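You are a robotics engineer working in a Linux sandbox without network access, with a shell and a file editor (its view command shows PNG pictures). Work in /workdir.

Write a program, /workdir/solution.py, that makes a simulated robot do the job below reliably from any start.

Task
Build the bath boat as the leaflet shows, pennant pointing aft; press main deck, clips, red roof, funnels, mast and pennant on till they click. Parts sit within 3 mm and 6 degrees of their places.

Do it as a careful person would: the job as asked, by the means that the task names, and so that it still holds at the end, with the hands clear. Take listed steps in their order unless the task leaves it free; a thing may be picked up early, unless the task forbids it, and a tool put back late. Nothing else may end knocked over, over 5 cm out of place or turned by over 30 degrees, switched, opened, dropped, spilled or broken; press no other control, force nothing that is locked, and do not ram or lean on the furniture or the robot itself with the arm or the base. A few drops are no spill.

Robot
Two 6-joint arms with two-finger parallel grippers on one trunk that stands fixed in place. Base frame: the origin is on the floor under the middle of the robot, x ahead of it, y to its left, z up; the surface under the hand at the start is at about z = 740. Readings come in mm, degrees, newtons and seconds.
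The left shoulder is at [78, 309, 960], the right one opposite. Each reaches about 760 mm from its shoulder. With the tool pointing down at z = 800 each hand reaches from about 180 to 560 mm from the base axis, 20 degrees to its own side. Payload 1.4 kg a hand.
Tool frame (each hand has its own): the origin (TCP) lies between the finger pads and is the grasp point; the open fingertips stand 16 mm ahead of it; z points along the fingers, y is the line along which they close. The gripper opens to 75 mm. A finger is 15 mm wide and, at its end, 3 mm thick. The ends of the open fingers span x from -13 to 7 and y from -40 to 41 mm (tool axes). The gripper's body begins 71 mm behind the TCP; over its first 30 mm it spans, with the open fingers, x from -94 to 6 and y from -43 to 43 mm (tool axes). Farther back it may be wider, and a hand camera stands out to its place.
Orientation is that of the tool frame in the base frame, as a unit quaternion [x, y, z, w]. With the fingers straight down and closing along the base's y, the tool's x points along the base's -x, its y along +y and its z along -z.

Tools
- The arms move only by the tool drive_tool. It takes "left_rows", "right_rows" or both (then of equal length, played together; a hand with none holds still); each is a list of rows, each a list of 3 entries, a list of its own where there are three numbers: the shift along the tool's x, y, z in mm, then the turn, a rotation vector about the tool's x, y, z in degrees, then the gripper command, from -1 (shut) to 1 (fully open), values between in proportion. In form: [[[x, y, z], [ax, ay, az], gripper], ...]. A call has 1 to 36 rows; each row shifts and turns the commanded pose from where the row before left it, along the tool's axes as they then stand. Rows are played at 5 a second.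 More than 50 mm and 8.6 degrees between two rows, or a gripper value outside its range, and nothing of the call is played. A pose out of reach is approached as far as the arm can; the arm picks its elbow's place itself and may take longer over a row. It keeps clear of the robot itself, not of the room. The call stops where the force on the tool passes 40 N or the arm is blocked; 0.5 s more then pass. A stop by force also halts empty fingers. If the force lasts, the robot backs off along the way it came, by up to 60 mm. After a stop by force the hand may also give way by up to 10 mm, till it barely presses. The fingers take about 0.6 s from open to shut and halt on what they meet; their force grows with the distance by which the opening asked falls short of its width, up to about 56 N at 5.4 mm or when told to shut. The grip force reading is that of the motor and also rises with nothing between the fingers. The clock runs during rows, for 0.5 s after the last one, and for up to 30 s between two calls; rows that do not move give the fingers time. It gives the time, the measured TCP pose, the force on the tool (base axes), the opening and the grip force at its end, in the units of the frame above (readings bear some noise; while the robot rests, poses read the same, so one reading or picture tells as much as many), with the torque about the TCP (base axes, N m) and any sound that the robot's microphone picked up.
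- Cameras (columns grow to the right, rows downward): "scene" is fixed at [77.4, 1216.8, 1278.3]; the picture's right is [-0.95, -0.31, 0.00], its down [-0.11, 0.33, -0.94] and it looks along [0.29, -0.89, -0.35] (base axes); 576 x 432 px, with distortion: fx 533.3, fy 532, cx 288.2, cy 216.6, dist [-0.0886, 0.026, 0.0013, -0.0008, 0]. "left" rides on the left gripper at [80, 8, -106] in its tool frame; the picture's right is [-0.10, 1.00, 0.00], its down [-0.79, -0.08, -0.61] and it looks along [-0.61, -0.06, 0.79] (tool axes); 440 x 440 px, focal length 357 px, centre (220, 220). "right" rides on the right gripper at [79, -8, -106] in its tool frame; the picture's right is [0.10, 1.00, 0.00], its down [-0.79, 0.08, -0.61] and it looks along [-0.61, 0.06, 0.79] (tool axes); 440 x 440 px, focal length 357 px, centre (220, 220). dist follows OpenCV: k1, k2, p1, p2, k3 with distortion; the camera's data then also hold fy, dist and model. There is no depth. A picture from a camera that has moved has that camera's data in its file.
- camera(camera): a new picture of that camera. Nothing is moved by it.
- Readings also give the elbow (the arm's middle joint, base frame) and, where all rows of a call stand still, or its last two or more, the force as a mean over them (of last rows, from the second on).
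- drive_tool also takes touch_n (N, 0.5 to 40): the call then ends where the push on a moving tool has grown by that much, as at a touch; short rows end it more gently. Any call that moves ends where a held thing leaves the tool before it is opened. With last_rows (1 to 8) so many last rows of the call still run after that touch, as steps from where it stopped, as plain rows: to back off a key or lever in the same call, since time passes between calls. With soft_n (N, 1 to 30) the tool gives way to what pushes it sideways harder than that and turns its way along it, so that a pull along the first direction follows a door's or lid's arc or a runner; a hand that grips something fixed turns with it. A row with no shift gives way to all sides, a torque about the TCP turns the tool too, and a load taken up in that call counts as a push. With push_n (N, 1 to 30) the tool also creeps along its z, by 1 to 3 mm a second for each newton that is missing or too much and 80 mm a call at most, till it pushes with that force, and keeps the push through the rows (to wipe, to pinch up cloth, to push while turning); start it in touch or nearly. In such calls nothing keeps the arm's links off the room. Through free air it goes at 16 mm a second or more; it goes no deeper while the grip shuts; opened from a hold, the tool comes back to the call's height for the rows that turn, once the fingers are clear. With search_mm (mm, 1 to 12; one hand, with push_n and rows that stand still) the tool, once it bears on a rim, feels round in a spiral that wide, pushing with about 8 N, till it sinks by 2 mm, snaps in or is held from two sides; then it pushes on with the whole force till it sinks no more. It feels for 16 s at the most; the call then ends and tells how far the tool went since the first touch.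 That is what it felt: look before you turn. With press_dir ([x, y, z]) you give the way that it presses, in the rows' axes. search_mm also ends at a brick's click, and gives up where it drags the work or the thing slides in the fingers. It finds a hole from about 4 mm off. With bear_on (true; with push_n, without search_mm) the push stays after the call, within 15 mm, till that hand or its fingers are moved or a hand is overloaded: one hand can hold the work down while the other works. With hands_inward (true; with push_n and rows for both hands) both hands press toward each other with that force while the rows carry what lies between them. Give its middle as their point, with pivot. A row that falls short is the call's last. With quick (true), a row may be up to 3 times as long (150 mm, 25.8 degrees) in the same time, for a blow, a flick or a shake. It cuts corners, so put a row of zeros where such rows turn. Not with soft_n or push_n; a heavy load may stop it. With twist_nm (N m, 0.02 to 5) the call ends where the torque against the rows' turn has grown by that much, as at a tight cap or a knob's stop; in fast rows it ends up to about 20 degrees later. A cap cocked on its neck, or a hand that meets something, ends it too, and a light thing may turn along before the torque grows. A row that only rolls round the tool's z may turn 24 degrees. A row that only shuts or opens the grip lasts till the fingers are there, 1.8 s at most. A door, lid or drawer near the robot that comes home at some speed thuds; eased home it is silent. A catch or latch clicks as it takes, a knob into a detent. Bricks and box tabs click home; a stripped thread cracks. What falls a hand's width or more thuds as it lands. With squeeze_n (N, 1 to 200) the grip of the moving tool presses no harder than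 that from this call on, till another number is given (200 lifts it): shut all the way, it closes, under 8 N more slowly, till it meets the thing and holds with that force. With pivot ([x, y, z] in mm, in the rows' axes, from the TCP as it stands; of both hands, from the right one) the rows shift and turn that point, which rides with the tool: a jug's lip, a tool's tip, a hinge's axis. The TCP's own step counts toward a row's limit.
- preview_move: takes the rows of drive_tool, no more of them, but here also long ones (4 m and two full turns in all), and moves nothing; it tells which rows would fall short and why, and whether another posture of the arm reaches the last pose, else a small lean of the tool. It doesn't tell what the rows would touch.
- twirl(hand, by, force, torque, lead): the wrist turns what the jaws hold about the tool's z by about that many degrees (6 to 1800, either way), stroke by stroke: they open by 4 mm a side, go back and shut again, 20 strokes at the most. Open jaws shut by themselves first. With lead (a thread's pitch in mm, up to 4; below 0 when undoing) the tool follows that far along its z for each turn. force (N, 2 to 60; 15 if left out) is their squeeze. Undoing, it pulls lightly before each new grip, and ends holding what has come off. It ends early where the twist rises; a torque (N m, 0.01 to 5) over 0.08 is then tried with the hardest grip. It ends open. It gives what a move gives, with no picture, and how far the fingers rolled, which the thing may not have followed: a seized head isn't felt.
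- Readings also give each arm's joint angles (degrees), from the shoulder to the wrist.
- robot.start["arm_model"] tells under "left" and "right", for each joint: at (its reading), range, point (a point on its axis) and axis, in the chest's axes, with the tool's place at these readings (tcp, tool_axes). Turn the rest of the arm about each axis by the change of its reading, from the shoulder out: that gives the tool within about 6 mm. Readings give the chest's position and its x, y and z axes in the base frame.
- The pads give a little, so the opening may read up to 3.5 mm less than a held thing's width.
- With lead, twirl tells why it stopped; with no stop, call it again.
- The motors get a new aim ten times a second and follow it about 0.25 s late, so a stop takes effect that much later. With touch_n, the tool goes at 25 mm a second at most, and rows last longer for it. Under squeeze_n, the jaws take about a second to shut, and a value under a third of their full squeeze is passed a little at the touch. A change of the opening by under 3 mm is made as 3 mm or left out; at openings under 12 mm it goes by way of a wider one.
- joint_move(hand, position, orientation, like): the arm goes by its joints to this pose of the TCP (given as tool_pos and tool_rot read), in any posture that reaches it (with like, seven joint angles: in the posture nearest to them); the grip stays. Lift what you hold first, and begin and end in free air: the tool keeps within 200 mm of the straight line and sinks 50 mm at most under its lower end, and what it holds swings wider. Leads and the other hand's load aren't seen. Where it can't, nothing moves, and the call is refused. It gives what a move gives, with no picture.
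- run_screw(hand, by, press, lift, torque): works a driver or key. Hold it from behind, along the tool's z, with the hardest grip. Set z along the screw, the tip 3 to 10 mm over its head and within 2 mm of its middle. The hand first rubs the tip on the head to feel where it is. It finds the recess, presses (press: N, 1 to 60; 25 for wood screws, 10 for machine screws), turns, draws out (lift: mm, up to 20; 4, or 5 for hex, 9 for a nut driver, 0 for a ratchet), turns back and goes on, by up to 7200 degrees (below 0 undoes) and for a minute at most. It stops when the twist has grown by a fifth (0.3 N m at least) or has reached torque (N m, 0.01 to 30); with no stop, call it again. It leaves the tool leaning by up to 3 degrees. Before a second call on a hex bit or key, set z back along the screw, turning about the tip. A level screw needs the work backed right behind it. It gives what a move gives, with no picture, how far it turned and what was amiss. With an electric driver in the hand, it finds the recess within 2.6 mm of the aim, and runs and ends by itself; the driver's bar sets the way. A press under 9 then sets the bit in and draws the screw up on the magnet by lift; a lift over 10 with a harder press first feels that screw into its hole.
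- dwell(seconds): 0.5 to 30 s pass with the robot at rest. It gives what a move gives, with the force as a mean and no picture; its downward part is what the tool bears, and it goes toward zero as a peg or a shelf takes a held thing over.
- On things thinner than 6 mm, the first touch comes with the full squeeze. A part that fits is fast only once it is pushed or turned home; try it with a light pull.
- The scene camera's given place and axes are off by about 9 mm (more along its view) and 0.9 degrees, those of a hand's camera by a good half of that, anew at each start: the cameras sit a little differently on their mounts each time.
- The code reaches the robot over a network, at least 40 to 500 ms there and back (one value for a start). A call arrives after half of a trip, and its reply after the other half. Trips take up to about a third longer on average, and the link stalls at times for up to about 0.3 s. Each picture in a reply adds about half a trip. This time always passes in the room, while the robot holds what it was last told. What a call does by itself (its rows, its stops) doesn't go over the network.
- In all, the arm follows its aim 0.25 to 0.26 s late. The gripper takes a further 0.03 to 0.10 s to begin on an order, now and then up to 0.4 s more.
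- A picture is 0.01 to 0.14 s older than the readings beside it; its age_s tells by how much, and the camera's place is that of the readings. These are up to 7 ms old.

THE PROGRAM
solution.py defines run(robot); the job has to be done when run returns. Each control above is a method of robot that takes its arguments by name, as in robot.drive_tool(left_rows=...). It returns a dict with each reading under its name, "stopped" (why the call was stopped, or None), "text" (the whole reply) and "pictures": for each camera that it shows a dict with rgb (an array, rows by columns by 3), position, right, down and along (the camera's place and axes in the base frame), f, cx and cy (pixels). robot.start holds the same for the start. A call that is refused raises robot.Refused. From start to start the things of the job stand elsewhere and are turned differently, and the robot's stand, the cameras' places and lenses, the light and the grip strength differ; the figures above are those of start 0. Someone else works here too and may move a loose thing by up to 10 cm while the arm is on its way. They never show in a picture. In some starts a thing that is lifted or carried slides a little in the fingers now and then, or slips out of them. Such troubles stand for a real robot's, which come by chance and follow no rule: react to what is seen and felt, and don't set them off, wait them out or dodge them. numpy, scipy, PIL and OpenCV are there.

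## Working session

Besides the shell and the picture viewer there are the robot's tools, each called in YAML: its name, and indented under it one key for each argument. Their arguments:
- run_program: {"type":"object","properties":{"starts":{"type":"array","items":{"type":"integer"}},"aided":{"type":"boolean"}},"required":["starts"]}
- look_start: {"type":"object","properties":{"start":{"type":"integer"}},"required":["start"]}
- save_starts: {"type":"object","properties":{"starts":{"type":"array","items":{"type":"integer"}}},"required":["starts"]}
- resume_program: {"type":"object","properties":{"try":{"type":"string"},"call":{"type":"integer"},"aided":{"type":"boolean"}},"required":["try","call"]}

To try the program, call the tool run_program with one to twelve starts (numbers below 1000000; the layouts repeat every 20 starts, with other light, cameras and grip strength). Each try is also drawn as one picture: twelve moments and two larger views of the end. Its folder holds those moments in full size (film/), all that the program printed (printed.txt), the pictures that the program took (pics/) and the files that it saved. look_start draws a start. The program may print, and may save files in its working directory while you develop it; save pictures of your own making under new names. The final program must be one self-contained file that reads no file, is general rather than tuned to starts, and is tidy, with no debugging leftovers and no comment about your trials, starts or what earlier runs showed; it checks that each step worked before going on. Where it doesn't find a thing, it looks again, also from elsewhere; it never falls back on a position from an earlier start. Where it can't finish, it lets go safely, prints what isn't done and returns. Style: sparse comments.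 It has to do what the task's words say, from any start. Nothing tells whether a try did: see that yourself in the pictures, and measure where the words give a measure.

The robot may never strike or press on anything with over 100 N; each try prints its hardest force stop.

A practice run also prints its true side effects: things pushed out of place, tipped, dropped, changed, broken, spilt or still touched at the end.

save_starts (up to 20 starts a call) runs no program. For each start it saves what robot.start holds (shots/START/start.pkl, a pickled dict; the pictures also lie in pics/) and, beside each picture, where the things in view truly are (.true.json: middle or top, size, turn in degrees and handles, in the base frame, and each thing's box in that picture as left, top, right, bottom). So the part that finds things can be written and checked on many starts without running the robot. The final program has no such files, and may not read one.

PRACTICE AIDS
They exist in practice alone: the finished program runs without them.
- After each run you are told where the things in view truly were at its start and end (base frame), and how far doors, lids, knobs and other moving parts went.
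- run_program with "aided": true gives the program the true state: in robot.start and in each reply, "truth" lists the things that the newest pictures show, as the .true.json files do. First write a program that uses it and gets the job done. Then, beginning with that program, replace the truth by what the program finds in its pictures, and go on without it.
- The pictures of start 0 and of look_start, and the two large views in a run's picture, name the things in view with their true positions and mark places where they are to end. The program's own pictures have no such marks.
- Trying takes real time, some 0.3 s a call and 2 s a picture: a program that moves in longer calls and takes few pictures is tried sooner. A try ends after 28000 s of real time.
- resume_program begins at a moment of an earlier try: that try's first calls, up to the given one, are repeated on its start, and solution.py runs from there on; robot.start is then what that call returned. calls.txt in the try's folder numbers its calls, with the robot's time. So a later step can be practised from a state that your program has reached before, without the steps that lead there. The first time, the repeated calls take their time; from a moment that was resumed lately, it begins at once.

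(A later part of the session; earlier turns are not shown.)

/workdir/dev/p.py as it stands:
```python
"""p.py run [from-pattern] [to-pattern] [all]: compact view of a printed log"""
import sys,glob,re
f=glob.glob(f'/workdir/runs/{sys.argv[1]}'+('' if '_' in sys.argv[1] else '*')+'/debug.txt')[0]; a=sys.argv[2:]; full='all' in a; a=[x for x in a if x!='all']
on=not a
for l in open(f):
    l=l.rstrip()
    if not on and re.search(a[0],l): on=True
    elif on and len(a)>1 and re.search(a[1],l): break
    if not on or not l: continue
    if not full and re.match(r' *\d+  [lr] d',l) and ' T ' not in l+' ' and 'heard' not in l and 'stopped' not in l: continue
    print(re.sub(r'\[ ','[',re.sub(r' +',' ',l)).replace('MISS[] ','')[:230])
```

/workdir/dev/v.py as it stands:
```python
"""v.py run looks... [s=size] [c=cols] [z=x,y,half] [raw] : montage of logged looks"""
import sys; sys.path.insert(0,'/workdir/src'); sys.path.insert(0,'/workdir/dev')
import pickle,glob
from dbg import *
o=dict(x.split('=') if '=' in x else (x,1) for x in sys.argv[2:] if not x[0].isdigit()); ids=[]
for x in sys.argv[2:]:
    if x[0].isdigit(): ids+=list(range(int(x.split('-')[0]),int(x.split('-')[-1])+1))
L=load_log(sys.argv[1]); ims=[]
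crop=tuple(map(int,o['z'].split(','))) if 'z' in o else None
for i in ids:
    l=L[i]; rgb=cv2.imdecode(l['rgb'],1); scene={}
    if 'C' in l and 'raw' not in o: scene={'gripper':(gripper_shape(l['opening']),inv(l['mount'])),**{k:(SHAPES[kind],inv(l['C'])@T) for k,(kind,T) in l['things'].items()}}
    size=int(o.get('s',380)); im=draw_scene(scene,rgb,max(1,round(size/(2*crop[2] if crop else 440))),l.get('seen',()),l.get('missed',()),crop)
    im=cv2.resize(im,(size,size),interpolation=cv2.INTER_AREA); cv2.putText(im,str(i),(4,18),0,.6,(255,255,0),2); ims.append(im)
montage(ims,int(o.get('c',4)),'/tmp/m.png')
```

run_program:
  starts: [56,62,63,64,65,66,67,68]

```text
start 56: the program ran to its end; ended at 973 s after 693 calls; force stops 0; side effects: none; picture: runs/046_start56/film.png
truly, at the start (base frame, mm): boat hull middle [518.0, 57.0, 762.0], turned -90.0 degrees; ballast weight middle [405.0, 449.0, 755.0], turned -89.0 degrees; clockwork motor middle [406.0, 364.0, 757.0], turned -89.0 degrees; paddle wheel middle [434.0, 272.0, 775.0], turned -89.0 degrees; saloon cabin middle [482.0, 450.0, 760.0], turned -89.0 degrees; sun deck middle [634.0, -169.0, 757.0], turned -89.0 degrees; wheelhouse middle [635.0, -264.0, 758.0], turned -89.0 degrees; life ring middle [561.0, -339.0, 749.0], turned -89.0 degrees; funnel crown middle [484.0, -150.0, 752.0], turned -89.0 degrees; funnel crown middle [484.0, -210.0, 752.0], turned -89.0 degrees; blue sailor middle [413.0, -331.0, 767.0], turned -89.0 degrees; green sailor middle [412.0, -161.0, 767.0], turned -89.0 degrees; orange sailor middle [412.0, -246.0, 767.0], turned -89.0 degrees; boat deck middle [610.0, 365.0, 755.0], turned -89.0 degrees; axle clip middle [513.0, 385.0, 756.0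], turned -89.0 degrees; axle clip middle [513.0, 325.0, 756.0], turned -89.0 degrees
truly, at the end (base frame, mm): boat hull middle [370.0, 46.0, 762.0], turned -91.0 degrees; paddle wheel middle [371.0, 173.0, 770.0], turned -90.0 degrees; saloon cabin middle [369.0, 56.0, 794.0], turned -90.0 degrees; sun deck middle [370.0, 57.0, 816.0], turned -90.0 degrees; wheelhouse middle [369.0, 36.0, 829.0], turned -90.0 degrees; life ring middle [370.0, 80.0, 820.0], turned -91.0 degrees; funnel crown middle [341.0, -9.0, 842.0], turned -90.0 degrees; funnel crown middle [397.0, -10.0, 842.0], turned -90.0 degrees; blue sailor middle [343.0, 122.0, 801.0], turned -88.0 degrees; green sailor middle [398.0, 121.0, 801.0], turned -90.0 degrees; orange sailor middle [368.0, -41.0, 801.0], turned -90.0 degrees; boat deck middle [369.0, 25.0, 785.0], turned -91.0 degrees; axle clip middle [331.0, 173.0, 784.0], turned -91.0 degrees; axle clip middle [411.0, 173.0, 784.0], turned -90.0 degrees; wheelhouse roof middle [369.0, 36.0, 843.0], turned -90.0 degrees; funnel middle [341.0, -9.0, 812.0], turned -90.0 degrees
61 slip motor [-0.8 -0.1 -0.4 -0.1  3.9  0. ]
693 The boat is built.
named 21 calls 693 looks 201 real 1182 cpu 197

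start 62: the program ran to its end; ended at 997 s after 680 calls; force stops 0; side effects: none; picture: runs/046_start62/film.png
truly, at the start (base frame, mm): boat hull middle [567.0, 56.0, 762.0], turned -96.0 degrees; ballast weight middle [423.0, 450.0, 755.0], turned -90.0 degrees; clockwork motor middle [423.0, 365.0, 757.0], turned -90.0 degrees; paddle wheel middle [450.0, 272.0, 775.0], turned -90.0 degrees; saloon cabin middle [500.0, 450.0, 760.0], turned -90.0 degrees; sun deck middle [645.0, -170.0, 757.0], turned -90.0 degrees; wheelhouse middle [645.0, -265.0, 758.0], turned -90.0 degrees; life ring middle [570.0, -340.0, 749.0], turned -90.0 degrees; funnel crown middle [495.0, -150.0, 752.0], turned -90.0 degrees; funnel crown middle [495.0, -210.0, 752.0], turned -90.0 degrees; blue sailor middle [423.0, -330.0, 767.0], turned -90.0 degrees; green sailor middle [423.0, -160.0, 767.0], turned -90.0 degrees; orange sailor middle [423.0, -245.0, 767.0], turned -90.0 degrees; boat deck middle [627.0, 363.0, 755.0], turned -90.0 degrees; axle clip middle [530.0, 385.0, 756.0], turned -90.0 degrees; axle clip middle [530.0, 325.0, 756.0], turned -90.0 degrees
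truly, at the end (base frame, mm): boat hull middle [365.0, 44.0, 762.0], turned -90.0 degrees; saloon cabin middle [365.0, 54.0, 794.0], turned -90.0 degrees; sun deck middle [365.0, 54.0, 816.0], turned -90.0 degrees; wheelhouse middle [365.0, 35.0, 829.0], turned -91.0 degrees; life ring middle [365.0, 76.0, 820.0], turned -90.0 degrees; funnel crown middle [337.0, -11.0, 842.0], turned -90.0 degrees; funnel crown middle [393.0, -11.0, 842.0], turned -90.0 degrees; blue sailor middle [337.0, 120.0, 801.0], turned -90.0 degrees; green sailor middle [393.0, 120.0, 801.0], turned -90.0 degrees; orange sailor middle [366.0, -42.0, 801.0], turned -89.0 degrees; boat deck middle [365.0, 23.0, 785.0], turned -90.0 degrees; axle clip middle [405.0, 172.0, 784.0], turned -89.0 degrees; wheelhouse roof middle [365.0, 35.0, 843.0], turned -91.0 degrees; funnel middle [337.0, -11.0, 812.0], turned -90.0 degrees; funnel middle [393.0, -10.0, 812.0], turned -89.0 degrees; mast middle [365.0, -75.0, 821.0], turned -89.0 degrees
445 slip green sailor [-2.7  0.   2.2 -0.1 -1.6  0. ]
478 slip blue sailor [-2.4 -0.   1.6 -0.1 -1.3  0. ]
680 The boat is built.
named 21 calls 680 looks 188 real 1141 cpu 131

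start 63: the program ran to its end; ended at 931 s after 645 calls; force stops 0; side effects: none; picture: runs/046_start63/film.png
truly, at the start (base frame, mm): boat hull middle [534.0, 57.0, 762.0], turned -90.0 degrees; ballast weight middle [423.0, 450.0, 755.0], turned -90.0 degrees; clockwork motor middle [423.0, 365.0, 757.0], turned -90.0 degrees; paddle wheel middle [450.0, 272.0, 775.0], turned -90.0 degrees; saloon cabin middle [500.0, 450.0, 760.0], turned -90.0 degrees; sun deck middle [645.0, -170.0, 757.0], turned -90.0 degrees; wheelhouse middle [645.0, -265.0, 758.0], turned -90.0 degrees; life ring middle [570.0, -340.0, 749.0], turned -90.0 degrees; funnel crown middle [495.0, -150.0, 752.0], turned -90.0 degrees; funnel crown middle [495.0, -210.0, 752.0], turned -90.0 degrees; blue sailor middle [423.0, -330.0, 767.0], turned -90.0 degrees; green sailor middle [423.0, -160.0, 767.0], turned -90.0 degrees; orange sailor middle [423.0, -245.0, 767.0], turned -90.0 degrees; boat deck middle [627.0, 363.0, 755.0], turned -90.0 degrees; axle clip middle [530.0, 385.0, 756.0], turned -90.0 degrees; axle clip middle [530.0, 325.0, 756.0], turned -90.0 degrees
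truly, at the end (base frame, mm): boat hull middle [368.0, 42.0, 762.0], turned -89.0 degrees; paddle wheel middle [365.0, 169.0, 770.0], turned -89.0 degrees; saloon cabin middle [368.0, 52.0, 794.0], turned -89.0 degrees; sun deck middle [369.0, 52.0, 816.0], turned -89.0 degrees; wheelhouse middle [369.0, 32.0, 829.0], turned -89.0 degrees; life ring middle [368.0, 74.0, 820.0], turned -89.0 degrees; funnel crown middle [340.0, -13.0, 842.0], turned -89.0 degrees; funnel crown middle [397.0, -12.0, 842.0], turned -89.0 degrees; blue sailor middle [339.0, 117.0, 801.0], turned -90.0 degrees; green sailor middle [395.0, 118.0, 801.0], turned -89.0 degrees; orange sailor middle [369.0, -44.0, 801.0], turned -89.0 degrees; boat deck middle [368.0, 21.0, 785.0], turned -89.0 degrees; axle clip middle [406.0, 170.0, 784.0], turned -89.0 degrees; axle clip middle [326.0, 169.0, 784.0], turned -90.0 degrees; wheelhouse roof middle [369.0, 32.0, 843.0], turned -90.0 degrees; funnel middle [340.0, -13.0, 812.0], turned -89.0 degrees
645 The boat is built.
named 21 calls 645 looks 186 real 1080 cpu 158

start 64: the program ran to its end; ended at 1152 s after 672 calls; force stops 0; side effects: none; picture: runs/046_start64/film.png
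truly, at the start (base frame, mm): boat hull middle [525.0, 50.0, 762.0], turned -91.0 degrees; ballast weight middle [423.0, 450.0, 755.0], turned -90.0 degrees; clockwork motor middle [423.0, 365.0, 757.0], turned -90.0 degrees; paddle wheel middle [450.0, 272.0, 775.0], turned -90.0 degrees; saloon cabin middle [500.0, 450.0, 760.0], turned -90.0 degrees; sun deck middle [645.0, -170.0, 757.0], turned -90.0 degrees; wheelhouse middle [645.0, -265.0, 758.0], turned -90.0 degrees; life ring middle [570.0, -340.0, 749.0], turned -90.0 degrees; funnel crown middle [495.0, -150.0, 752.0], turned -90.0 degrees; funnel crown middle [495.0, -210.0, 752.0], turned -90.0 degrees; blue sailor middle [423.0, -330.0, 767.0], turned -90.0 degrees; green sailor middle [423.0, -160.0, 767.0], turned -90.0 degrees; orange sailor middle [423.0, -245.0, 767.0], turned -90.0 degrees; boat deck middle [627.0, 363.0, 755.0], turned -90.0 degrees; axle clip middle [530.0, 385.0, 756.0], turned -90.0 degrees; axle clip middle [530.0, 325.0, 756.0], turned -90.0 degrees
truly, at the end (base frame, mm): boat hull middle [355.0, 49.0, 762.0], turned -89.0 degrees; paddle wheel middle [354.0, 177.0, 770.0], turned -90.0 degrees; saloon cabin middle [355.0, 60.0, 794.0], turned -90.0 degrees; sun deck middle [356.0, 61.0, 816.0], turned -90.0 degrees; wheelhouse middle [356.0, 42.0, 829.0], turned -90.0 degrees; life ring middle [355.0, 83.0, 820.0], turned -90.0 degrees; funnel crown middle [383.0, -5.0, 842.0], turned -90.0 degrees; funnel crown middle [327.0, -6.0, 842.0], turned -90.0 degrees; blue sailor middle [326.0, 125.0, 801.0], turned -89.0 degrees; green sailor middle [382.0, 126.0, 801.0], turned -89.0 degrees; orange sailor middle [356.0, -37.0, 801.0], turned -89.0 degrees; boat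 deck middle [355.0, 28.0, 785.0], turned -90.0 degrees; axle clip middle [394.0, 177.0, 784.0], turned -89.0 degrees; axle clip middle [314.0, 176.0, 784.0], turned -89.0 degrees; wheelhouse roof middle [356.0, 42.0, 843.0], turned -90.0 degrees; funnel middle [327.0, -5.0, 812.0], turned -90.0 degrees
57 slip motor [-0.4 -0.   0.5  0.2  4.1  0.1]
412 slip green sailor [-3.5  0.   1.8 -0.  -1.7  0. ]
672 The boat is built.
named 21 calls 672 looks 185 real 1265 cpu 166

start 65: the program ran to its end; ended at 1148 s after 687 calls; force stops 0; side effects: none; picture: runs/046_start65/film.png
truly, at the start (base frame, mm): boat hull middle [515.0, 51.0, 762.0], turned -92.0 degrees; ballast weight middle [423.0, 450.0, 755.0], turned -90.0 degrees; clockwork motor middle [423.0, 365.0, 757.0], turned -90.0 degrees; paddle wheel middle [450.0, 272.0, 775.0], turned -90.0 degrees; saloon cabin middle [500.0, 450.0, 760.0], turned -90.0 degrees; sun deck middle [645.0, -170.0, 757.0], turned -90.0 degrees; wheelhouse middle [645.0, -265.0, 758.0], turned -90.0 degrees; life ring middle [570.0, -340.0, 749.0], turned -90.0 degrees; funnel crown middle [495.0, -150.0, 752.0], turned -90.0 degrees; funnel crown middle [495.0, -210.0, 752.0], turned -90.0 degrees; blue sailor middle [423.0, -330.0, 767.0], turned -90.0 degrees; green sailor middle [423.0, -160.0, 767.0], turned -90.0 degrees; orange sailor middle [423.0, -245.0, 767.0], turned -90.0 degrees; boat deck middle [627.0, 363.0, 755.0], turned -90.0 degrees; axle clip middle [530.0, 385.0, 756.0], turned -90.0 degrees; axle clip middle [530.0, 325.0, 756.0], turned -90.0 degrees
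truly, at the end (base frame, mm): boat hull middle [363.0, 45.0, 762.0], turned -90.0 degrees; paddle wheel middle [361.0, 172.0, 770.0], turned -90.0 degrees; saloon cabin middle [363.0, 56.0, 794.0], turned -90.0 degrees; sun deck middle [364.0, 56.0, 816.0], turned -90.0 degrees; wheelhouse middle [364.0, 37.0, 829.0], turned -90.0 degrees; life ring middle [363.0, 79.0, 820.0], turned -88.0 degrees; funnel crown middle [335.0, -9.0, 842.0], turned -90.0 degrees; funnel crown middle [391.0, -10.0, 842.0], turned -89.0 degrees; blue sailor middle [334.0, 121.0, 801.0], turned -90.0 degrees; green sailor middle [390.0, 121.0, 801.0], turned -90.0 degrees; orange sailor middle [364.0, -42.0, 801.0], turned -89.0 degrees; boat deck middle [363.0, 24.0, 785.0], turned -90.0 degrees; axle clip middle [322.0, 172.0, 784.0], turned -91.0 degrees; axle clip middle [402.0, 173.0, 784.0], turned -89.0 degrees; wheelhouse roof middle [364.0, 37.0, 843.0], turned -90.0 degrees; funnel middle [335.0, -9.0, 812.0], turned -89.0 degrees
60 slip motor [-0.8 -0.  -0.7  0.8  7.1 -0.5]
60 moved ['clip 6[-7.4  7.8  0. ]']
66 slip motor [-1.2 -0.1  1.3 -0.  -2.7  0. ]
81 moved ['clip 6[ 7.1 -6.6 -0. ]']
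199 slip clip [-0.5 -0.   1.4 -0.1  6.4 -0.1]
231 slip clip [-0.3  0.   0.8 -0.1  7.1  0.1]
270 off starboard clip [-0.5 -0.8  2.4 -2.7  1.2 -2.2]
450 slip green sailor [-3.9 -0.   1.5  0.1 -1.9 -0.1]
687 The boat is built.
named 21 calls 687 looks 196 real 1321 cpu 218

start 66: the program ran to its end; ended at 1076 s after 733 calls; force stops 0; side effects: none; picture: runs/046_start66/film.png
truly, at the start (base frame, mm): boat hull middle [512.0, 48.0, 762.0], turned -91.0 degrees; ballast weight middle [428.0, 446.0, 755.0], turned -89.0 degrees; clockwork motor middle [429.0, 361.0, 757.0], turned -89.0 degrees; paddle wheel middle [457.0, 269.0, 775.0], turned -89.0 degrees; saloon cabin middle [505.0, 447.0, 760.0], turned -89.0 degrees; sun deck middle [658.0, -171.0, 757.0], turned -89.0 degrees; wheelhouse middle [659.0, -266.0, 758.0], turned -89.0 degrees; life ring middle [585.0, -342.0, 749.0], turned -89.0 degrees; funnel crown middle [508.0, -153.0, 752.0], turned -89.0 degrees; funnel crown middle [509.0, -213.0, 752.0], turned -89.0 degrees; blue sailor middle [438.0, -334.0, 767.0], turned -89.0 degrees; green sailor middle [436.0, -164.0, 767.0], turned -89.0 degrees; orange sailor middle [437.0, -249.0, 767.0], turned -89.0 degrees; boat deck middle [633.0, 362.0, 755.0], turned -89.0 degrees; axle clip middle [536.0, 382.0, 756.0], turned -89.0 degrees; axle clip middle [537.0, 322.0, 756.0], turned -89.0 degrees
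truly, at the end (base frame, mm): boat hull middle [361.0, 44.0, 762.0], turned -88.0 degrees; saloon cabin middle [361.0, 55.0, 794.0], turned -88.0 degrees; sun deck middle [361.0, 55.0, 816.0], turned -88.0 degrees; wheelhouse middle [363.0, 35.0, 829.0], turned -88.0 degrees; life ring middle [360.0, 77.0, 820.0], turned -55.0 degrees; funnel crown middle [335.0, -12.0, 842.0], turned -86.0 degrees; funnel crown middle [391.0, -9.0, 842.0], turned -86.0 degrees; blue sailor middle [330.0, 120.0, 801.0], turned -79.0 degrees; green sailor middle [386.0, 121.0, 801.0], turned -86.0 degrees; orange sailor middle [365.0, -41.0, 801.0], turned -79.0 degrees; boat deck middle [362.0, 23.0, 785.0], turned -88.0 degrees; axle clip middle [395.0, 173.0, 784.0], turned -87.0 degrees; wheelhouse roof middle [363.0, 35.0, 843.0], turned -88.0 degrees; funnel middle [391.0, -9.0, 812.0], turned -87.0 degrees; funnel middle [335.0, -11.0, 812.0], turned -86.0 degrees; mast middle [366.0, -75.0, 821.0], turned -86.0 degrees
109 Trouble: the fingers missed the deck
111 moved ['deck 3[-29.9   6.    0.4]']
121 slip deck [ 1.5  0.   3.6 -0.2 -0.6 -0.2]
369 Trouble: there is no way to grip the roof
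371 Trouble: there is no way to grip the roof
373 Trouble: there is no way to grip the roof
420 stop stopped in row 4 (right hand): the held thing left the tool; the comma
420 Trouble: the orange sailor slipped out of the fingers
422 moved ['orange sailor 12[  2.5 -13.7  -0. ]']
468 slip green sailor [-2.5  0.1  1.2  0.  -1.6  0. ]
497 slip blue sailor [-2.1  0.1  1.  -0.4 -2.   0.1]
733 The boat is built.
named 21 calls 733 looks 210 real 1233 cpu 168

start 67: the program ran to its end; ended at 984 s after 674 calls; force stops 0; side effects: none; picture: runs/046_start67/film.png
truly, at the start (base frame, mm): boat hull middle [527.0, 59.0, 762.0], turned -89.0 degrees; ballast weight middle [429.0, 446.0, 755.0], turned -91.0 degrees; clockwork motor middle [427.0, 361.0, 757.0], turned -91.0 degrees; paddle wheel middle [453.0, 268.0, 775.0], turned -91.0 degrees; saloon cabin middle [506.0, 444.0, 760.0], turned -91.0 degrees; sun deck middle [641.0, -178.0, 757.0], turned -91.0 degrees; wheelhouse middle [639.0, -273.0, 758.0], turned -91.0 degrees; life ring middle [563.0, -347.0, 749.0], turned -91.0 degrees; funnel crown middle [491.0, -156.0, 752.0], turned -91.0 degrees; funnel crown middle [490.0, -216.0, 752.0], turned -91.0 degrees; blue sailor middle [416.0, -335.0, 767.0], turned -91.0 degrees; green sailor middle [419.0, -164.0, 767.0], turned -91.0 degrees; orange sailor middle [418.0, -250.0, 767.0], turned -91.0 degrees; boat deck middle [632.0, 356.0, 755.0], turned -91.0 degrees; axle clip middle [535.0, 379.0, 756.0], turned -91.0 degrees; axle clip middle [534.0, 319.0, 756.0], turned -91.0 degrees
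truly, at the end (base frame, mm): boat hull middle [368.0, 46.0, 762.0], turned -89.0 degrees; paddle wheel middle [365.0, 174.0, 770.0], turned -88.0 degrees; saloon cabin middle [368.0, 57.0, 794.0], turned -89.0 degrees; sun deck middle [369.0, 57.0, 816.0], turned -89.0 degrees; wheelhouse middle [369.0, 38.0, 829.0], turned -89.0 degrees; life ring middle [368.0, 80.0, 820.0], turned -83.0 degrees; funnel crown middle [340.0, -9.0, 842.0], turned -89.0 degrees; funnel crown middle [396.0, -8.0, 842.0], turned -90.0 degrees; blue sailor middle [339.0, 123.0, 801.0], turned -90.0 degrees; green sailor middle [395.0, 124.0, 801.0], turned -90.0 degrees; orange sailor middle [368.0, -40.0, 801.0], turned -90.0 degrees; boat deck middle [368.0, 25.0, 785.0], turned -89.0 degrees; axle clip middle [325.0, 173.0, 784.0], turned -89.0 degrees; axle clip middle [405.0, 175.0, 784.0], turned -88.0 degrees; wheelhouse roof middle [369.0, 38.0, 843.0], turned -89.0 degrees; funnel middle [340.0, -9.0, 812.0], turned -90.0 degrees
57 slip motor [-0.1 -0.1  0.1  0.   3.   0. ]
488 Trouble: the fingers missed the mast
674 The boat is built.
named 21 calls 674 looks 190 real 1159 cpu 173

start 68: the program ran to its end; ended at 888 s after 659 calls; force stops 0; side effects: none; picture: runs/046_start68/film.png
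truly, at the start (base frame, mm): boat hull middle [532.0, 67.0, 762.0], turned -85.0 degrees; ballast weight middle [423.0, 450.0, 755.0], turned -90.0 degrees; clockwork motor middle [423.0, 365.0, 757.0], turned -90.0 degrees; paddle wheel middle [450.0, 272.0, 775.0], turned -90.0 degrees; saloon cabin middle [500.0, 450.0, 760.0], turned -90.0 degrees; sun deck middle [645.0, -170.0, 757.0], turned -90.0 degrees; wheelhouse middle [645.0, -265.0, 758.0], turned -90.0 degrees; life ring middle [570.0, -340.0, 749.0], turned -90.0 degrees; funnel crown middle [495.0, -150.0, 752.0], turned -90.0 degrees; funnel crown middle [495.0, -210.0, 752.0], turned -90.0 degrees; blue sailor middle [423.0, -330.0, 767.0], turned -90.0 degrees; green sailor middle [423.0, -160.0, 767.0], turned -90.0 degrees; orange sailor middle [423.0, -245.0, 767.0], turned -90.0 degrees; boat deck middle [627.0, 363.0, 755.0], turned -90.0 degrees; axle clip middle [530.0, 385.0, 756.0], turned -90.0 degrees; axle clip middle [530.0, 325.0, 756.0], turned -90.0 degrees
truly, at the end (base frame, mm): boat hull middle [360.0, 54.0, 762.0], turned -88.0 degrees; paddle wheel middle [358.0, 181.0, 770.0], turned -88.0 degrees; saloon cabin middle [360.0, 64.0, 794.0], turned -89.0 degrees; sun deck middle [361.0, 64.0, 816.0], turned -89.0 degrees; wheelhouse middle [361.0, 45.0, 829.0], turned -89.0 degrees; life ring middle [361.0, 86.0, 820.0], turned -89.0 degrees; funnel crown middle [334.0, -1.0, 842.0], turned -89.0 degrees; funnel crown middle [390.0, 0.0, 842.0], turned -89.0 degrees; blue sailor middle [331.0, 130.0, 801.0], turned -89.0 degrees; green sailor middle [386.0, 131.0, 801.0], turned -88.0 degrees; orange sailor middle [363.0, -33.0, 801.0], turned -89.0 degrees; boat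 deck middle [361.0, 33.0, 785.0], turned -88.0 degrees; axle clip middle [397.0, 182.0, 784.0], turned -87.0 degrees; axle clip middle [317.0, 180.0, 784.0], turned -89.0 degrees; wheelhouse roof middle [361.0, 45.0, 843.0], turned -89.0 degrees; funnel middle [334.0, -2.0, 812.0], turned -89.0 degrees
61 slip motor [-1.2 -0.   1.2  0.1  3.  -0.1]
659 The boat is built.
named 21 calls 659 looks 187 real 1032 cpu 142
```

```bash
cd /workdir; grep -n "grasp\|!!!!!\|VERDICT" runs/046_start66/debug.txt | sed -n '4,40p' | cut -c1-190; python3 dev/p.py 046_start66 "===== orange" "===== mast" | cut -c1-170 | head -70
```

```text
105:   grasp deck 3 left yaw 1 pitch 30 -> 30 spin 0 at [-32.   0.   8.] cost 5.6 thing [ 628.6  368.   744.2] -88.7 down [ 0.  0. -1.] 0.0s
113:!!!!! 109 Trouble: the fingers missed the deck
117:   grasp deck 3 left yaw 0 pitch 25 -> 25 spin 0 at [-32.   0.   8.] cost 6.5 thing [ 599.   373.9  744.5] -90.3 down [ 0.  0. -1.] 0.1s
149:   grasp wheel 4 left yaw 3 pitch 10 -> 10 spin 0 at [  0.   0.  10.] cost 1.4 thing [ 454.   273.4  774. ] -88.5 down [-0.2  0.  -1. ] 0.0s
177:   grasp clip 6 left yaw 1 pitch 10 -> 10 spin 0 at [  0.    3.5  10. ] cost 5.8 thing [ 532.1  327.6  746.5] -88.7 down [ 0. -0. -1.] 0.5s
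221:   grasp clip 5 left yaw 1 pitch 11 -> 10 spin 0 at [  0.   0.  10.] cost 5.4 thing [ 531.2  387.6  746.7] -89.0 down [-0. -0. -1.] 0.2s
266:   grasp clip 5 left yaw -89 pitch 10 -> 10 spin 0 at [ 2.7 -1.8 17.5] cost 8.9 thing [ 319.6  171.8  776.2] -89.2 down [-0.  0. -1.] 1.2s
284:   grasp cabin 7 left yaw -89 pitch -5 -> -5 spin 0 at [  0.   0.  13.] cost 6.6 thing [ 499.7  452.2  744.5] -88.6 down [ 0.  0. -1.] 0.1s
311:   grasp sun deck 8 right yaw 2 pitch 35 -> 34 spin 0 at [ 20.   0.  15.] cost 5.0 thing [ 658.3 -164.4  744.1] -88.5 down [-0.  0. -1.] 0.1s
343:   grasp life ring 9 right yaw -45 pitch 15 -> 15 spin 30 at [ 0.   0.   2.8] cost 12.1 thing [ 588.6 -336.9  744.5] -90.1 down [-0. -0. -1.] 4.5s
370:   grasp wheelhouse 10 right yaw 2 pitch 35 -> 35 spin 0 at [  0.   0.  12.] cost 6.4 thing [ 661.8 -259.5  744.1] -88.4 down [-0.  0. -1.] 0.1s
398:   grasp NONE roof 11 [ 664.1 -334.7  744.1] [-0.  0. -1.]
401:!!!!! 369 Trouble: there is no way to grip the roof
403:   grasp NONE roof 11 [ 664.1 -334.7  744.1] [-0.  0. -1.]
404:   grasp NONE roof 11 [ 664.1 -334.7  744.1] [-0.  0. -1.]
405:   grasp NONE roof 11 [ 664.1 -334.7  744.1] [-0.  0. -1.]
406:   grasp NONE roof 11 [ 664.1 -334.7  744.1] [-0.  0. -1.]
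407:   grasp NONE roof 11 [ 664.1 -334.7  744.1] [-0.  0. -1.]
408:   grasp NONE roof 11 [ 664.1 -334.7  744.1] [-0.  0. -1.]
409:   grasp NONE roof 11 [ 664.1 -334.7  744.1] [-0.  0. -1.]
412:!!!!! 371 Trouble: there is no way to grip the roof
414:   grasp NONE roof 11 [ 664.1 -334.7  744.1] [-0.  0. -1.]
415:   grasp NONE roof 11 [ 664.1 -334.7  744.1] [-0.  0. -1.]
416:   grasp NONE roof 11 [ 664.1 -334.7  744.1] [-0.  0. -1.]
417:   grasp NONE roof 11 [ 664.1 -334.7  744.1] [-0.  0. -1.]
418:   grasp NONE roof 11 [ 664.1 -334.7  744.1] [-0.  0. -1.]
419:   grasp NONE roof 11 [ 664.1 -334.7  744.1] [-0.  0. -1.]
420:   grasp NONE roof 11 [ 664.1 -334.7  744.1] [-0.  0. -1.]
423:!!!!! 373 Trouble: there is no way to grip the roof
431:   VERDICT roof 11 3 views 0.69 [ 664.4 -334.8  749.7] down [ 0. -0. -1.] z [-0. -0.  1.] 11s
432:   grasp roof 11 right yaw 2 pitch 30 -> 30 spin 0 at [ 0.   0.   3.5] cost 9.5 thing [ 664.4 -334.8  743.7] -88.4 down [ 0. -0. -1.] 0.1s
464:   grasp orange sailor 12 right yaw -45 pitch 0 -> 0 spin 0 at [ 0.  0.  9.] cost 3.4 thing [ 439.3 -245.3  744.5] -90.1 down [ 0. -0. -1.] 1.8s
477:!!!!! 420 Trouble: the orange sailor slipped out of the fingers
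489:   VERDICT orange sailor 12 3 views 0.58 [ 440.5 -244.8  767.4] down [-0. -0. -1.] z [-0.  0.  1.] 8s
490:   grasp orange sailor 12 right yaw -30 pitch 1 -> -1 spin 0 at [ 0.  0.  9.] cost 3.5 thing [ 440.7 -245.1  745. ] -90.0 down [-0. -0. -1.] 2.0s
521:   grasp green sailor 13 right yaw 60 pitch 20 -> 20 spin 0 at [ 0.  0.  9.] cost 5.5 thing [ 437.5 -160.   744.6] -90.0 down [-0. -0. -1.] 1.8s
551:   grasp blue sailor 14 right yaw 75 pitch 14 -> 15 spin 0 at [ 0.  0.  9.] cost 4.9 thing [ 442.2 -331.5  744.6] -90.1 down [-0. -0. -1.] 0.9s
===== orange sailor call 408 t 587.9
 grasp orange sailor 12 right yaw -45 pitch 0 -> 0 spin 0 at [0. 0. 9.] cost 3.4 thing [439.3 -245.3 744.5] -90.1 down [0. -0. -1.] 1.8s
 410 LOOK#119 r funne:91 mast:92 green:72 blue:81 orang:78 crown:89 penna:93 crown:88 0.3s
 412 LOOK#120 r green:73 funne:91 blue:79 orang:80 crown:89 penna:92 0.3s
 415 LOOK#121 r blue:71 orang:79 green:82 crown:88 penna:90 0.3s
 419 LOOK#122 r orang:78 green:66 blue:78 funne:93 crown:89 penna:91 0.3s
 420 r d[-3.2 14.2 87.3] e[70.5 -187.8 -1.4] F[2 1 -1] o0.0 stopped:stopped in row 4 (right hand): the held thing left the tool; the commanded pose is now the measured on
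!!!!! 420 Trouble: the orange sailor slipped out of the fingers
===== orange sailor call 420 t 604.1
 422 LOOK#123 r blue:78 mast:93 green:80 orang:80 funne:90 funne:93 penna:94 crown:94 crown:94 FOUND['orange sailor 12'] MOVED['orange sailor 12[2.5 -13.7 -0. ]'] 0.3s
 425 LOOK#124 l funne:90 green:74 orang:79 mast:91 crown:88 crown:91 blue:72 penna:88 0.3s
 428 LOOK#125 r hull:68 deck:80 penna:91 funne:89 orang:79 mast:92 green:81 crown:85 crown:92 0.5s
 430 LOOK#126 r funne:91 green:76 blue:80 orang:79 mast:94 crown:86 crown:90 penna:93 funne:87 0.3s
 VERDICT orange sailor 12 3 views 0.58 [440.5 -244.8 767.4] down [-0. -0. -1.] z [-0. 0. 1.] 8s
 grasp orange sailor 12 right yaw -30 pitch 1 -> -1 spin 0 at [0. 0. 9.] cost 3.5 thing [440.7 -245.1 745. ] -90.0 down [-0. -0. -1.] 2.0s
 432 LOOK#127 r green:79 blue:80 mast:92 orang:78 crown:87 funne:86 crown:90 penna:88 0.3s
 434 LOOK#128 r funne:87 green:75 blue:80 mast:92 orang:82 crown:89 penna:94 crown:94 0.2s
 437 LOOK#129 r blue:77 orang:77 crown:91 penna:92 green:54 0.3s
 440 LOOK#130 r orang:79 funne:84 blue:80 green:67 crown:90 penna:92 0.3s
 442 LOOK#131 r orang:77 hull:79 deck:73 sun:38 cabin:52 roof:75 wheel:63 green:83 funne:93 penna:91 crown:94 blue:97 0.9s
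 444 LOOK#132 r orang:80 hull:84 deck:74 cabin:41 wheel:63 roof:72 green:77 funne:92 rel [-0.2 0.7 25.4 0.1 0. -0. ] 1.3s
 446 LOOK#133 r orang:80 hull:84 deck:73 wheel:45 green:71 rel [0.4 -0.2 9.2 0. 0.1 0. ] 1.3s
 450 r d[0.2 0.6 -6.9] e[0.4 0.3 1. ] F[0 0 2] o20.8 T rel [-0.7 0.1 0.2 0. 0.1 -0. ]
 451 r d[0.3 -0.2 -0.4] e[0.5 0.4 2.8] F[-1 -1 5] o20.8 T rel [-0.6 0.3 -0.2 -0.1 0.1 -0. ]
 452 LOOK#134 r orang:79 hull:82 deck:71 cabin:42 wheel:54 green:67 rel [-0.3 0.4 -0.5 -0.2 0.3 0.1] 0.9s
 453 r d[0.4 0. 0.5] e[0.4 -0. 0.6] F[-4 -2 2] o20.8 T rel [-0.3 0.7 0. -0.4 0.3 0.1]
 454 r d[0.4 -0.3 0.1] e F[-4 -2 1] o35.8 T
 458 LOOK#135 r hull:87 deck:72 sun:39 cabin:50 roof:81 wheel:76 orang:76 green:71 funne:88 funne:90 crown:93 crown:91 own[-0.4 0. -0.3 -0. 0.1 -0. ] 0.8s
 PLACED orange sailor [-0.4 0. -0.3 -0. 0.1 -0. ] click False hull [362.3 45.6 741.4] -89.1
===== green sailor call 458 t 673.1
 grasp green sailor 13 right yaw 60 pitch 20 -> 20 spin 0 at [0. 0. 9.] cost 5.5 thing [437.5 -160. 744.6] -90.0 down [-0. -0. -1.] 1.8s
 460 LOOK#136 r hull:65 deck:75 funne:90 orang:74 green:80 crown:80 wheel:65 crown:78 0.7s
 462 LOOK#137 r hull:65 deck:70 funne:89 green:79 crown:81 orang:72 crown:88 wheel:58 1.4s
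 465 LOOK#138 r hull:59 deck:57 green:72 funne:92 crown:82 crown:85 orang:65 0.6s
 468 LOOK#139 r green:73 hull:59 deck:67 funne:90 crown:80 sun:49 orang:68 crown:89 wheel:76 slip[-2.5 0.1 1.2 0. -1.6 0. ] 1.2s
 470 LOOK#140 r green:69 hull:89 deck:68 sun:63 wheel:84 roof:74 clip:76 clip:83 0.8s
 472 LOOK#141 r green:62 hull:94 deck:65 sun:61 roof:84 wheel:82 clip:81 rel [2.3 -0.3 23.9 -0. -0.1 -0. ] 0.9s
 474 LOOK#142 r green:71 hull:88 deck:65 roof:87 sun:72 wheel:77 clip:66 rel [0.8 0.9 10.2 -0.1 -0.1 0.1] 0.7s
 477 r d[0.4 1.7 -5.5] e[0.4 1.5 1.8] F[-1 0 2] o20.8 T rel [-1.9 0.8 1.1 0.2 0.4 0.2]
 478 r d[0.2 -0.2 -1. ] e[0.6 1.5 2.9] F[1 0 4] o20.8 T rel [-1.7 1. 0.1 0.2 0.3 0.2]
 479 LOOK#143 r green:76 hull:82 roof:89 deck:55 sun:84 wheel:73 clip:53 rel [-0.8 0.3 -0. 0.1 0.4 0.1] 0.8s
 480 r d[0. 1.4 1.1] e[0.2 1.3 1.2] F[6 6 2] o20.8 T rel [-2.3 0.6 1.1 0.4 0.7 -0.1]
 481 r d[-0. 0.2 -0.3] e F[2 2 1] o35.8 T
 485 LOOK#144 r hull:88 deck:72 sun:64 wheel:82 roof:90 green:69 clip:76 clip:85 own[0.5 -0.3 -0.9 0.2 0.2 -0. ] 0.8s
 PLACED green sailor [0.5 -0.3 -0.9 0.2 0.2 -0. ] click False hull [361. 46.8 741.7] -88.7
===== blue sailor call 485 t 717.4
 grasp blue sailor 14 right yaw 75 pitch 14 -> 15 spin 0 at [0. 0. 9.] cost 4.9 thing [442.2 -331.5 744.6] -90.1 down [-0. -0. -1.] 0.9s
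 487 LOOK#145 r hull:76 deck:73 mast:86 blue:78 funne:90 penna:92 cabin:66 sun:70 crown:94 crown:90 0.5s
 489 LOOK#146 r mast:91 blue:75 funne:88 penna:93 crown:87 0.3s
 492 LOOK#147 r blue:65 funne:95 mast:96 penna:88 crown:98 crown:82 0.3s
 497 LOOK#148 r blue:70 hull:71 mast:87 funne:89 funne:86 penna:92 crown:91 slip[-2.1 0.1 1. -0.4 -2. 0.1] 0.5s
 499 LOOK#149 r blue:66 hull:93 deck:69 sun:74 wheel:90 roof:82 green:68 clip:81 clip:86 MISS['life ring 9'] 1.0s
 501 LOOK#150 r blue:67 hull:95 deck:60 sun:72 roof:76 wheel:72 wheel:92 green:65 clip:83 rel [0.3 0.5 24.2 -0.1 -0.3 0.2] 1.3s
 503 LOOK#151 r blue:69 hull:95 deck:48 sun:58 cabin:98 roof:75 wheel:63 wheel:89 green:72 clip:77 rel [0.7 0.4 6.6 0. -0.1 -0.1] 1.3s
 510 r d[1.3 2.2 -4.6] e[1.3 2.1 3.1] F[0 1 2] o20.8 T rel [-2.2 1.3 2.3 0.3 0.6 -0.2]
 512 LOOK#152 r blue:65 hull:96 deck:48 sun:59 cabin:98 roof:84 wheel:71 wheel:88 green:69 clip:84 rel [-0.1 0.3 12.1 0. -0.3 -0.3] 1.1s
 516 r d[0.7 0.7 -7.2] e[1. 0.4 0.8] F[0 -1 1] o20.8 T rel [-3.3 0.7 -0.1 0.1 -0.1 -0.2]
 517 r d[-0.1 -0.3 -0.7] e[0.6 0.4 2.2] F[-1 -2 3] o20.8 T rel [-3. 0.6 -0.8 0.2 -0.2 -0.2]
 518 LOOK#153 r blue:67 hull:94 deck:48 sun:52 cabin:98 roof:79 wheel:67 wheel:89 green:72 clip:82 rel [-2.1 -0. -0.8 0.2 -0.2 -0.3] 1.4s
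 519 r d[1. 0.3 0.6] e[1.1 0.2 0.9] F[2 2 3] o20.8 T rel [-2.4 1. -0.2 0.3 -0. -0.2]
 520 r d[1.4 -0.5 0.3] e F[3 4 2] o35.8 T
 524 LOOK#154 r hull:96 deck:64 sun:70 roof:81 wheel:86 green:66 blue:72 clip:78 clip:82 MISS['life ring 9'] own[0.4 0.2 -0.4 -0.2 0.1 -0. ] 1.1s
 PLACED blue sailor [0.4 0.2 -0.4 -0.2 0.1 -0. ] click False hull [360.4 47.9 741.8] -86.8
```

View /workdir/runs/046_start66/film.png

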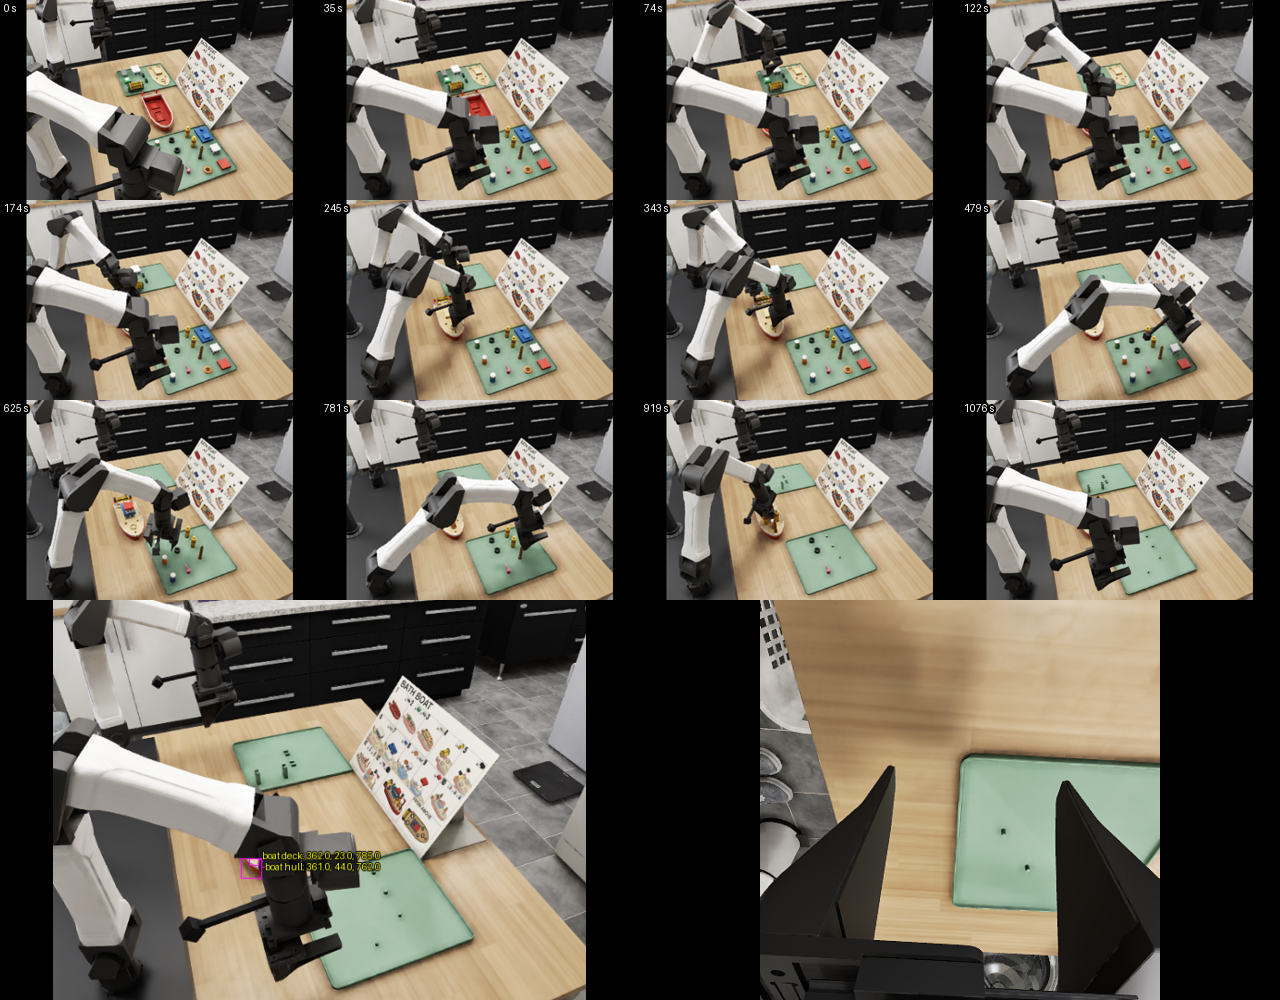

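```bash
cd /workdir; export OMP_NUM_THREADS=1 OPENBLAS_NUM_THREADS=1; python3 dev/v.py 046_start66 138 147 129 207 208 209 s=520 c=3 raw
```

```text
(no output)
```

View /tmp/m.png

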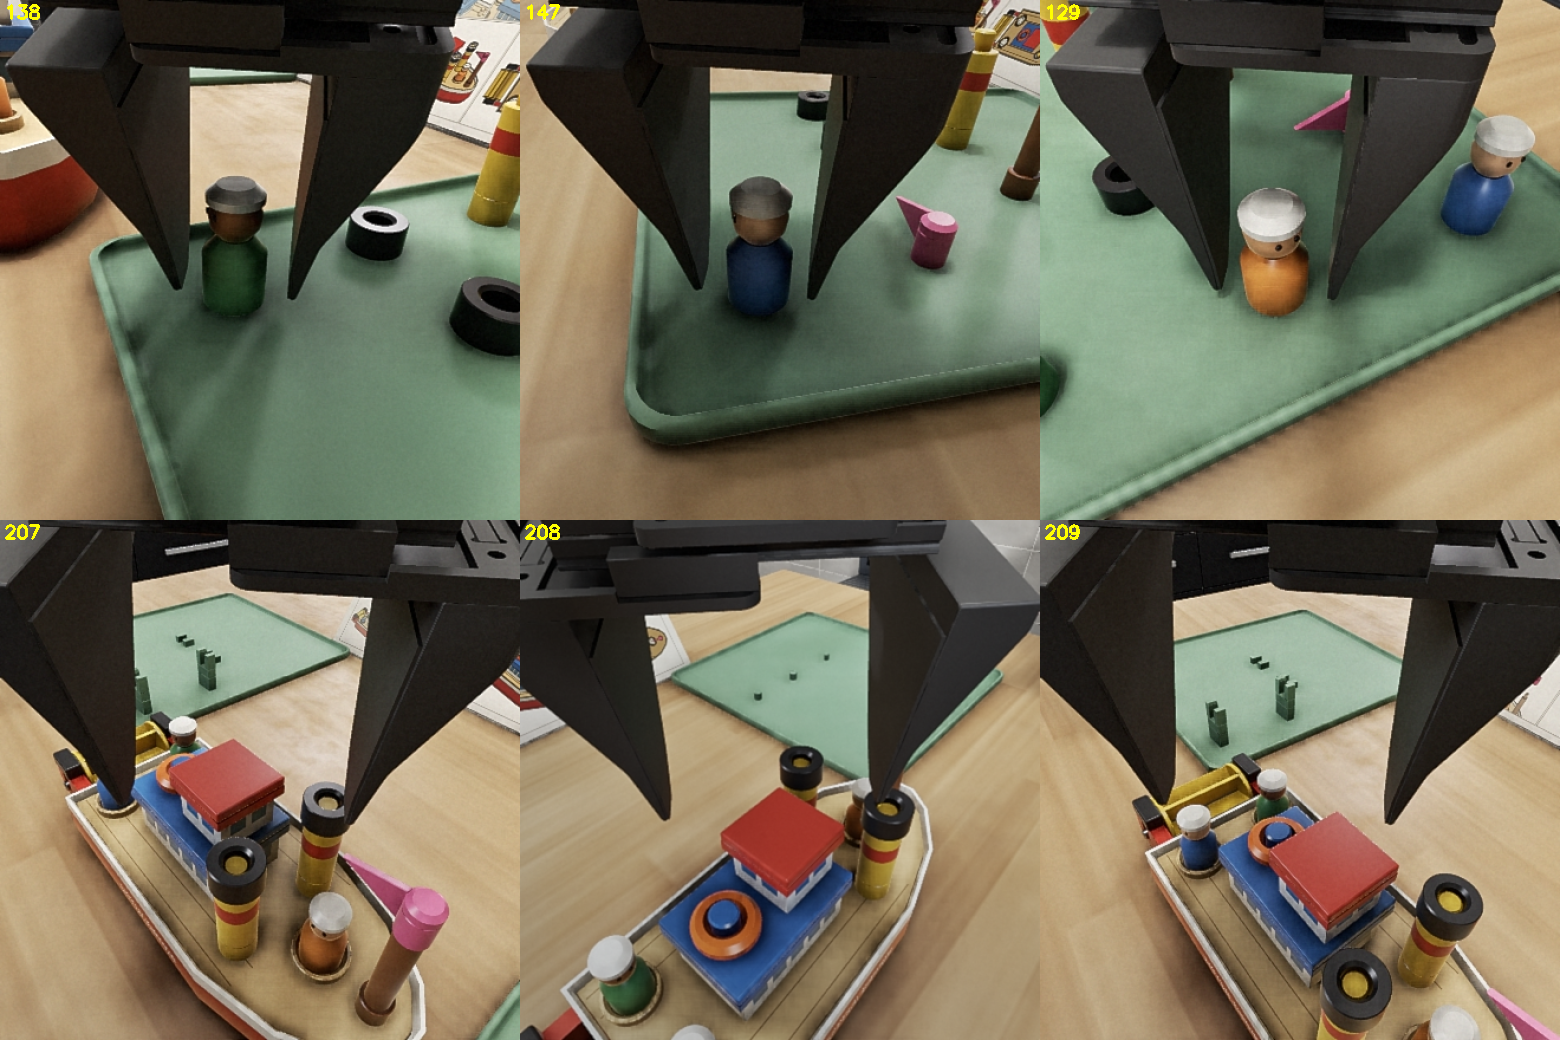

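```bash
cd /workdir; export OMP_NUM_THREADS=1 OPENBLAS_NUM_THREADS=1; python3 dev/v.py 046_start66 138 139 142 147 148 151 s=520 c=3 z=205,215,75; cat dev/td.py | head -30; sed -n 1,60p dev/refine.py
```

```text
"""td.py RUNS : picture-only depth of a held part in its first looks, against the pose it had when gripped"""
import sys; sys.path.insert(0,'/workdir/src'); sys.path.insert(0,'/workdir/dev')
import glob,collections,os
from dbg import *
np.set_printoptions(precision=1,suppress=True,linewidth=200,sign=' ')
R=collections.defaultdict(list)
for pat in sys.argv[1:]:
  for d in sorted(glob.glob('/workdir/runs/%s*/log.pkl'%pat)):
    d=os.path.dirname(d)
    L=load_log(os.path.basename(d)); prev=[]
    for i,l in enumerate(L):
        if 'C' not in l: continue
        held=l.get('held',[]); new=[k for k in held if k not in prev]; prev=held
        for k in new:
            W=world_before(l); h=W.hands[l['side']]; t=next(t for t in W.things if t.key==k)
            if t.parent is not h or not (os.environ.get('ONLY','') in k): continue
            t.shape=SHAPES[t.kind]
            v=View(W,h,cv2.imdecode(l['rgb'],1)); prior=inv(h.mount)@t.local; S=spread(t.pose,(3,.3,3,1,3,1),h.pose@at(*FINGERTIP))
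            f=v.fit([t],prior,S,v.scene()); p=apply(inv(t.local),FINGERTIP); a=apply(prior,p); b=apply(f.T,p); ray=unit(a); up=np.cross([1,0,0],ray)
            R[t.kind].append([(b-a)@ray,(b-a)@up,f.score*100])
for k,v in R.items():
    v=np.array(v); print('%-14s n%2d along,perp,score %s sd %s'%(k,len(v),np.median(v,0),v.std(0)), v[:12,0])
"""refine.py kind run... : fits the numeric literals of one shape in src/parts.py to logged looks (prints suggestions)"""
import sys; sys.path.insert(0,'/workdir/src'); sys.path.insert(0,'/workdir/dev')
import pickle,glob,ast,re
from dbg import *
import parts
kind=sys.argv[1]; runs=[a for a in sys.argv[2:] if '=' not in a]; opt=dict(a.split('=') for a in sys.argv[2:] if '=' in a)
src=open('/workdir/src/parts.py').read(); tree=ast.parse(src)
D=next(n for n in tree.body if isinstance(n,ast.Assign) and getattr(n.targets[0],'id','')=='SHAPES').value
expr=next(v for k,v in zip(D.keys,D.values) if k.value==kind)
fn=next((n for n in tree.body if isinstance(n,ast.FunctionDef) and isinstance(expr,ast.Call) and getattr(expr.func,'id','')==n.name),None)
node=fn or expr
lits=[n for n in ast.walk(node) if isinstance(n,ast.Constant) and type(n.value) in (int,float) and n.value!=0]
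lits.sort(key=lambda n:(n.lineno,n.col_offset))
def build():
    ns=dict(vars(parts))
    if fn: exec(compile(ast.fix_missing_locations(ast.Module([fn],[])),'x','exec'),ns)
    return eval(compile(ast.Expression(expr),'x','eval'),ns)
S0=build(); groups={}
for n in lits:
    v=n.value; n.value=v+0.01
    try:
        S=build(); ok=S.V.shape==S0.V.shape and (np.abs(S.V-S0.V).max()<0.025 and np.abs(S.V-S0.V).max()>0.002 or np.abs(S.bevel-S0.bevel).max()>0)
    except Exception: ok=False
    n.value=v
    if ok: groups.setdefault(v,[]).append(n)
G=list(groups.values()); x0=np.array(list(groups),float); x=x0.copy()
def shape_at(x):
    for g,v in zip(G,x):
        for n in g: n.value=float(v)
    return build()
looks=[]
for r in runs:
    for i,l in enumerate(load_log(r)):
        if 'C' not in l: continue
        for k,(kd,T) in l['things'].items():
            if 'held' in opt and (k in l.get('held',[]))!=int(opt['held']): continue
            if k not in l.get('seen',{}): continue
            if kd==kind or (kind.endswith('sailor') and kd.endswith('sailor') and 0):
                X=apply(inv(l['C'])@T,S0.skin[::20]); vis=in_frame(project(X))&(X[:,2]>30)
                if vis.mean()>(0.25 if S0.radius>100 else 0.8) and X[vis,2].mean()<float(opt.get('far',260)): looks.append((r,i,l,k))
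rng=np.random.default_rng(0); looks=[looks[i] for i in sorted(rng.permutation(len(looks))[:int(opt.get('n',45))])]
views=[]
for r,i,l,k in looks:
    W=World(); h=W.hands[l['side']]; h.read=h.pose=l['C']@inv(l['mount']); h.mount=l['mount']; h.opening=l['opening']; h.warmth=np.full(30000,l['warmth'])
    v=View(W,h,cv2.imdecode(l['rgb'],1)); v.picture.like=v.picture.like.astype(np.float16); scene={'gripper':v.gripper,**{q:(SHAPES[kd],inv(l['C'])@T) for q,(kd,T) in l['things'].items()}}
    views.append([v,scene,k,scene[k][1],scene[k][1],(r,i)])
prior=np.diag(np.array([float(opt.get('p',1.5))]*3+[.7,.7,.7])**2); sig=float(opt.get('sig',1.0))
for it in range(int(opt.get('it',4))):
    S=shape_at(x); dS=[shape_at(x+0.02*e) for e in np.eye(len(x))]
    Hs=np.eye(len(x))/sig**2; gs=(x0-x)/sig**2; scores=[]; th=Thing(kind,'',0); th.shape=S
    for V in views:
        v,scene,k,T0,_,_=V; th.key=k; f=v.fit([th],T0,prior,scene); V[4]=T=f.T; V.append(f.score) if len(V)==6 else V.__setitem__(6,f.score); V[:]=V[:6]; scores.append(f.score)
        if f.score<0.33: continue
        s=v.edges([th],T,scene); X=apply(T,s['P']); reach=(5,4,3,2,2,2)[it]
        off,st=v.picture.match(s,project(X),reach); w=edge_weight(off,st,reach); w*=min(1,150/len(w))
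        Gm=np.c_[s['n'],-(s['n']*X[:,:2]).sum(1)/X[:,2]]*FOCAL/X[:,2:]@T[:3,:3]; t=s['t'][:,None]; e=s['e']
        bev=(s['P']-s['sharp'])/np.maximum(S.bevel[e],1e-6)[:,None]
        Js=np.array([(Gm*(((q.V-S.V)[S.a[e]]*(1-t)+(q.V-S.V)[S.b[e]]*t)+bev*(q.bevel-S.bevel)[e][:,None])).sum(1)/0.02 for q in dS]).T
        Jp=np.c_[Gm,np.radians(np.cross(s['P'],Gm)),s['n'],s['outline']]
        A=Jp.T@(Jp*w[:,None])+np.diag(np.r_[1/np.diag(prior),40,40,12]); B=Js.T@(Jp*w[:,None]); gp=Jp.T@(w*off)+np.r_[untwist(inv(T)@T0)/np.diag(prior),0,0,0]
```

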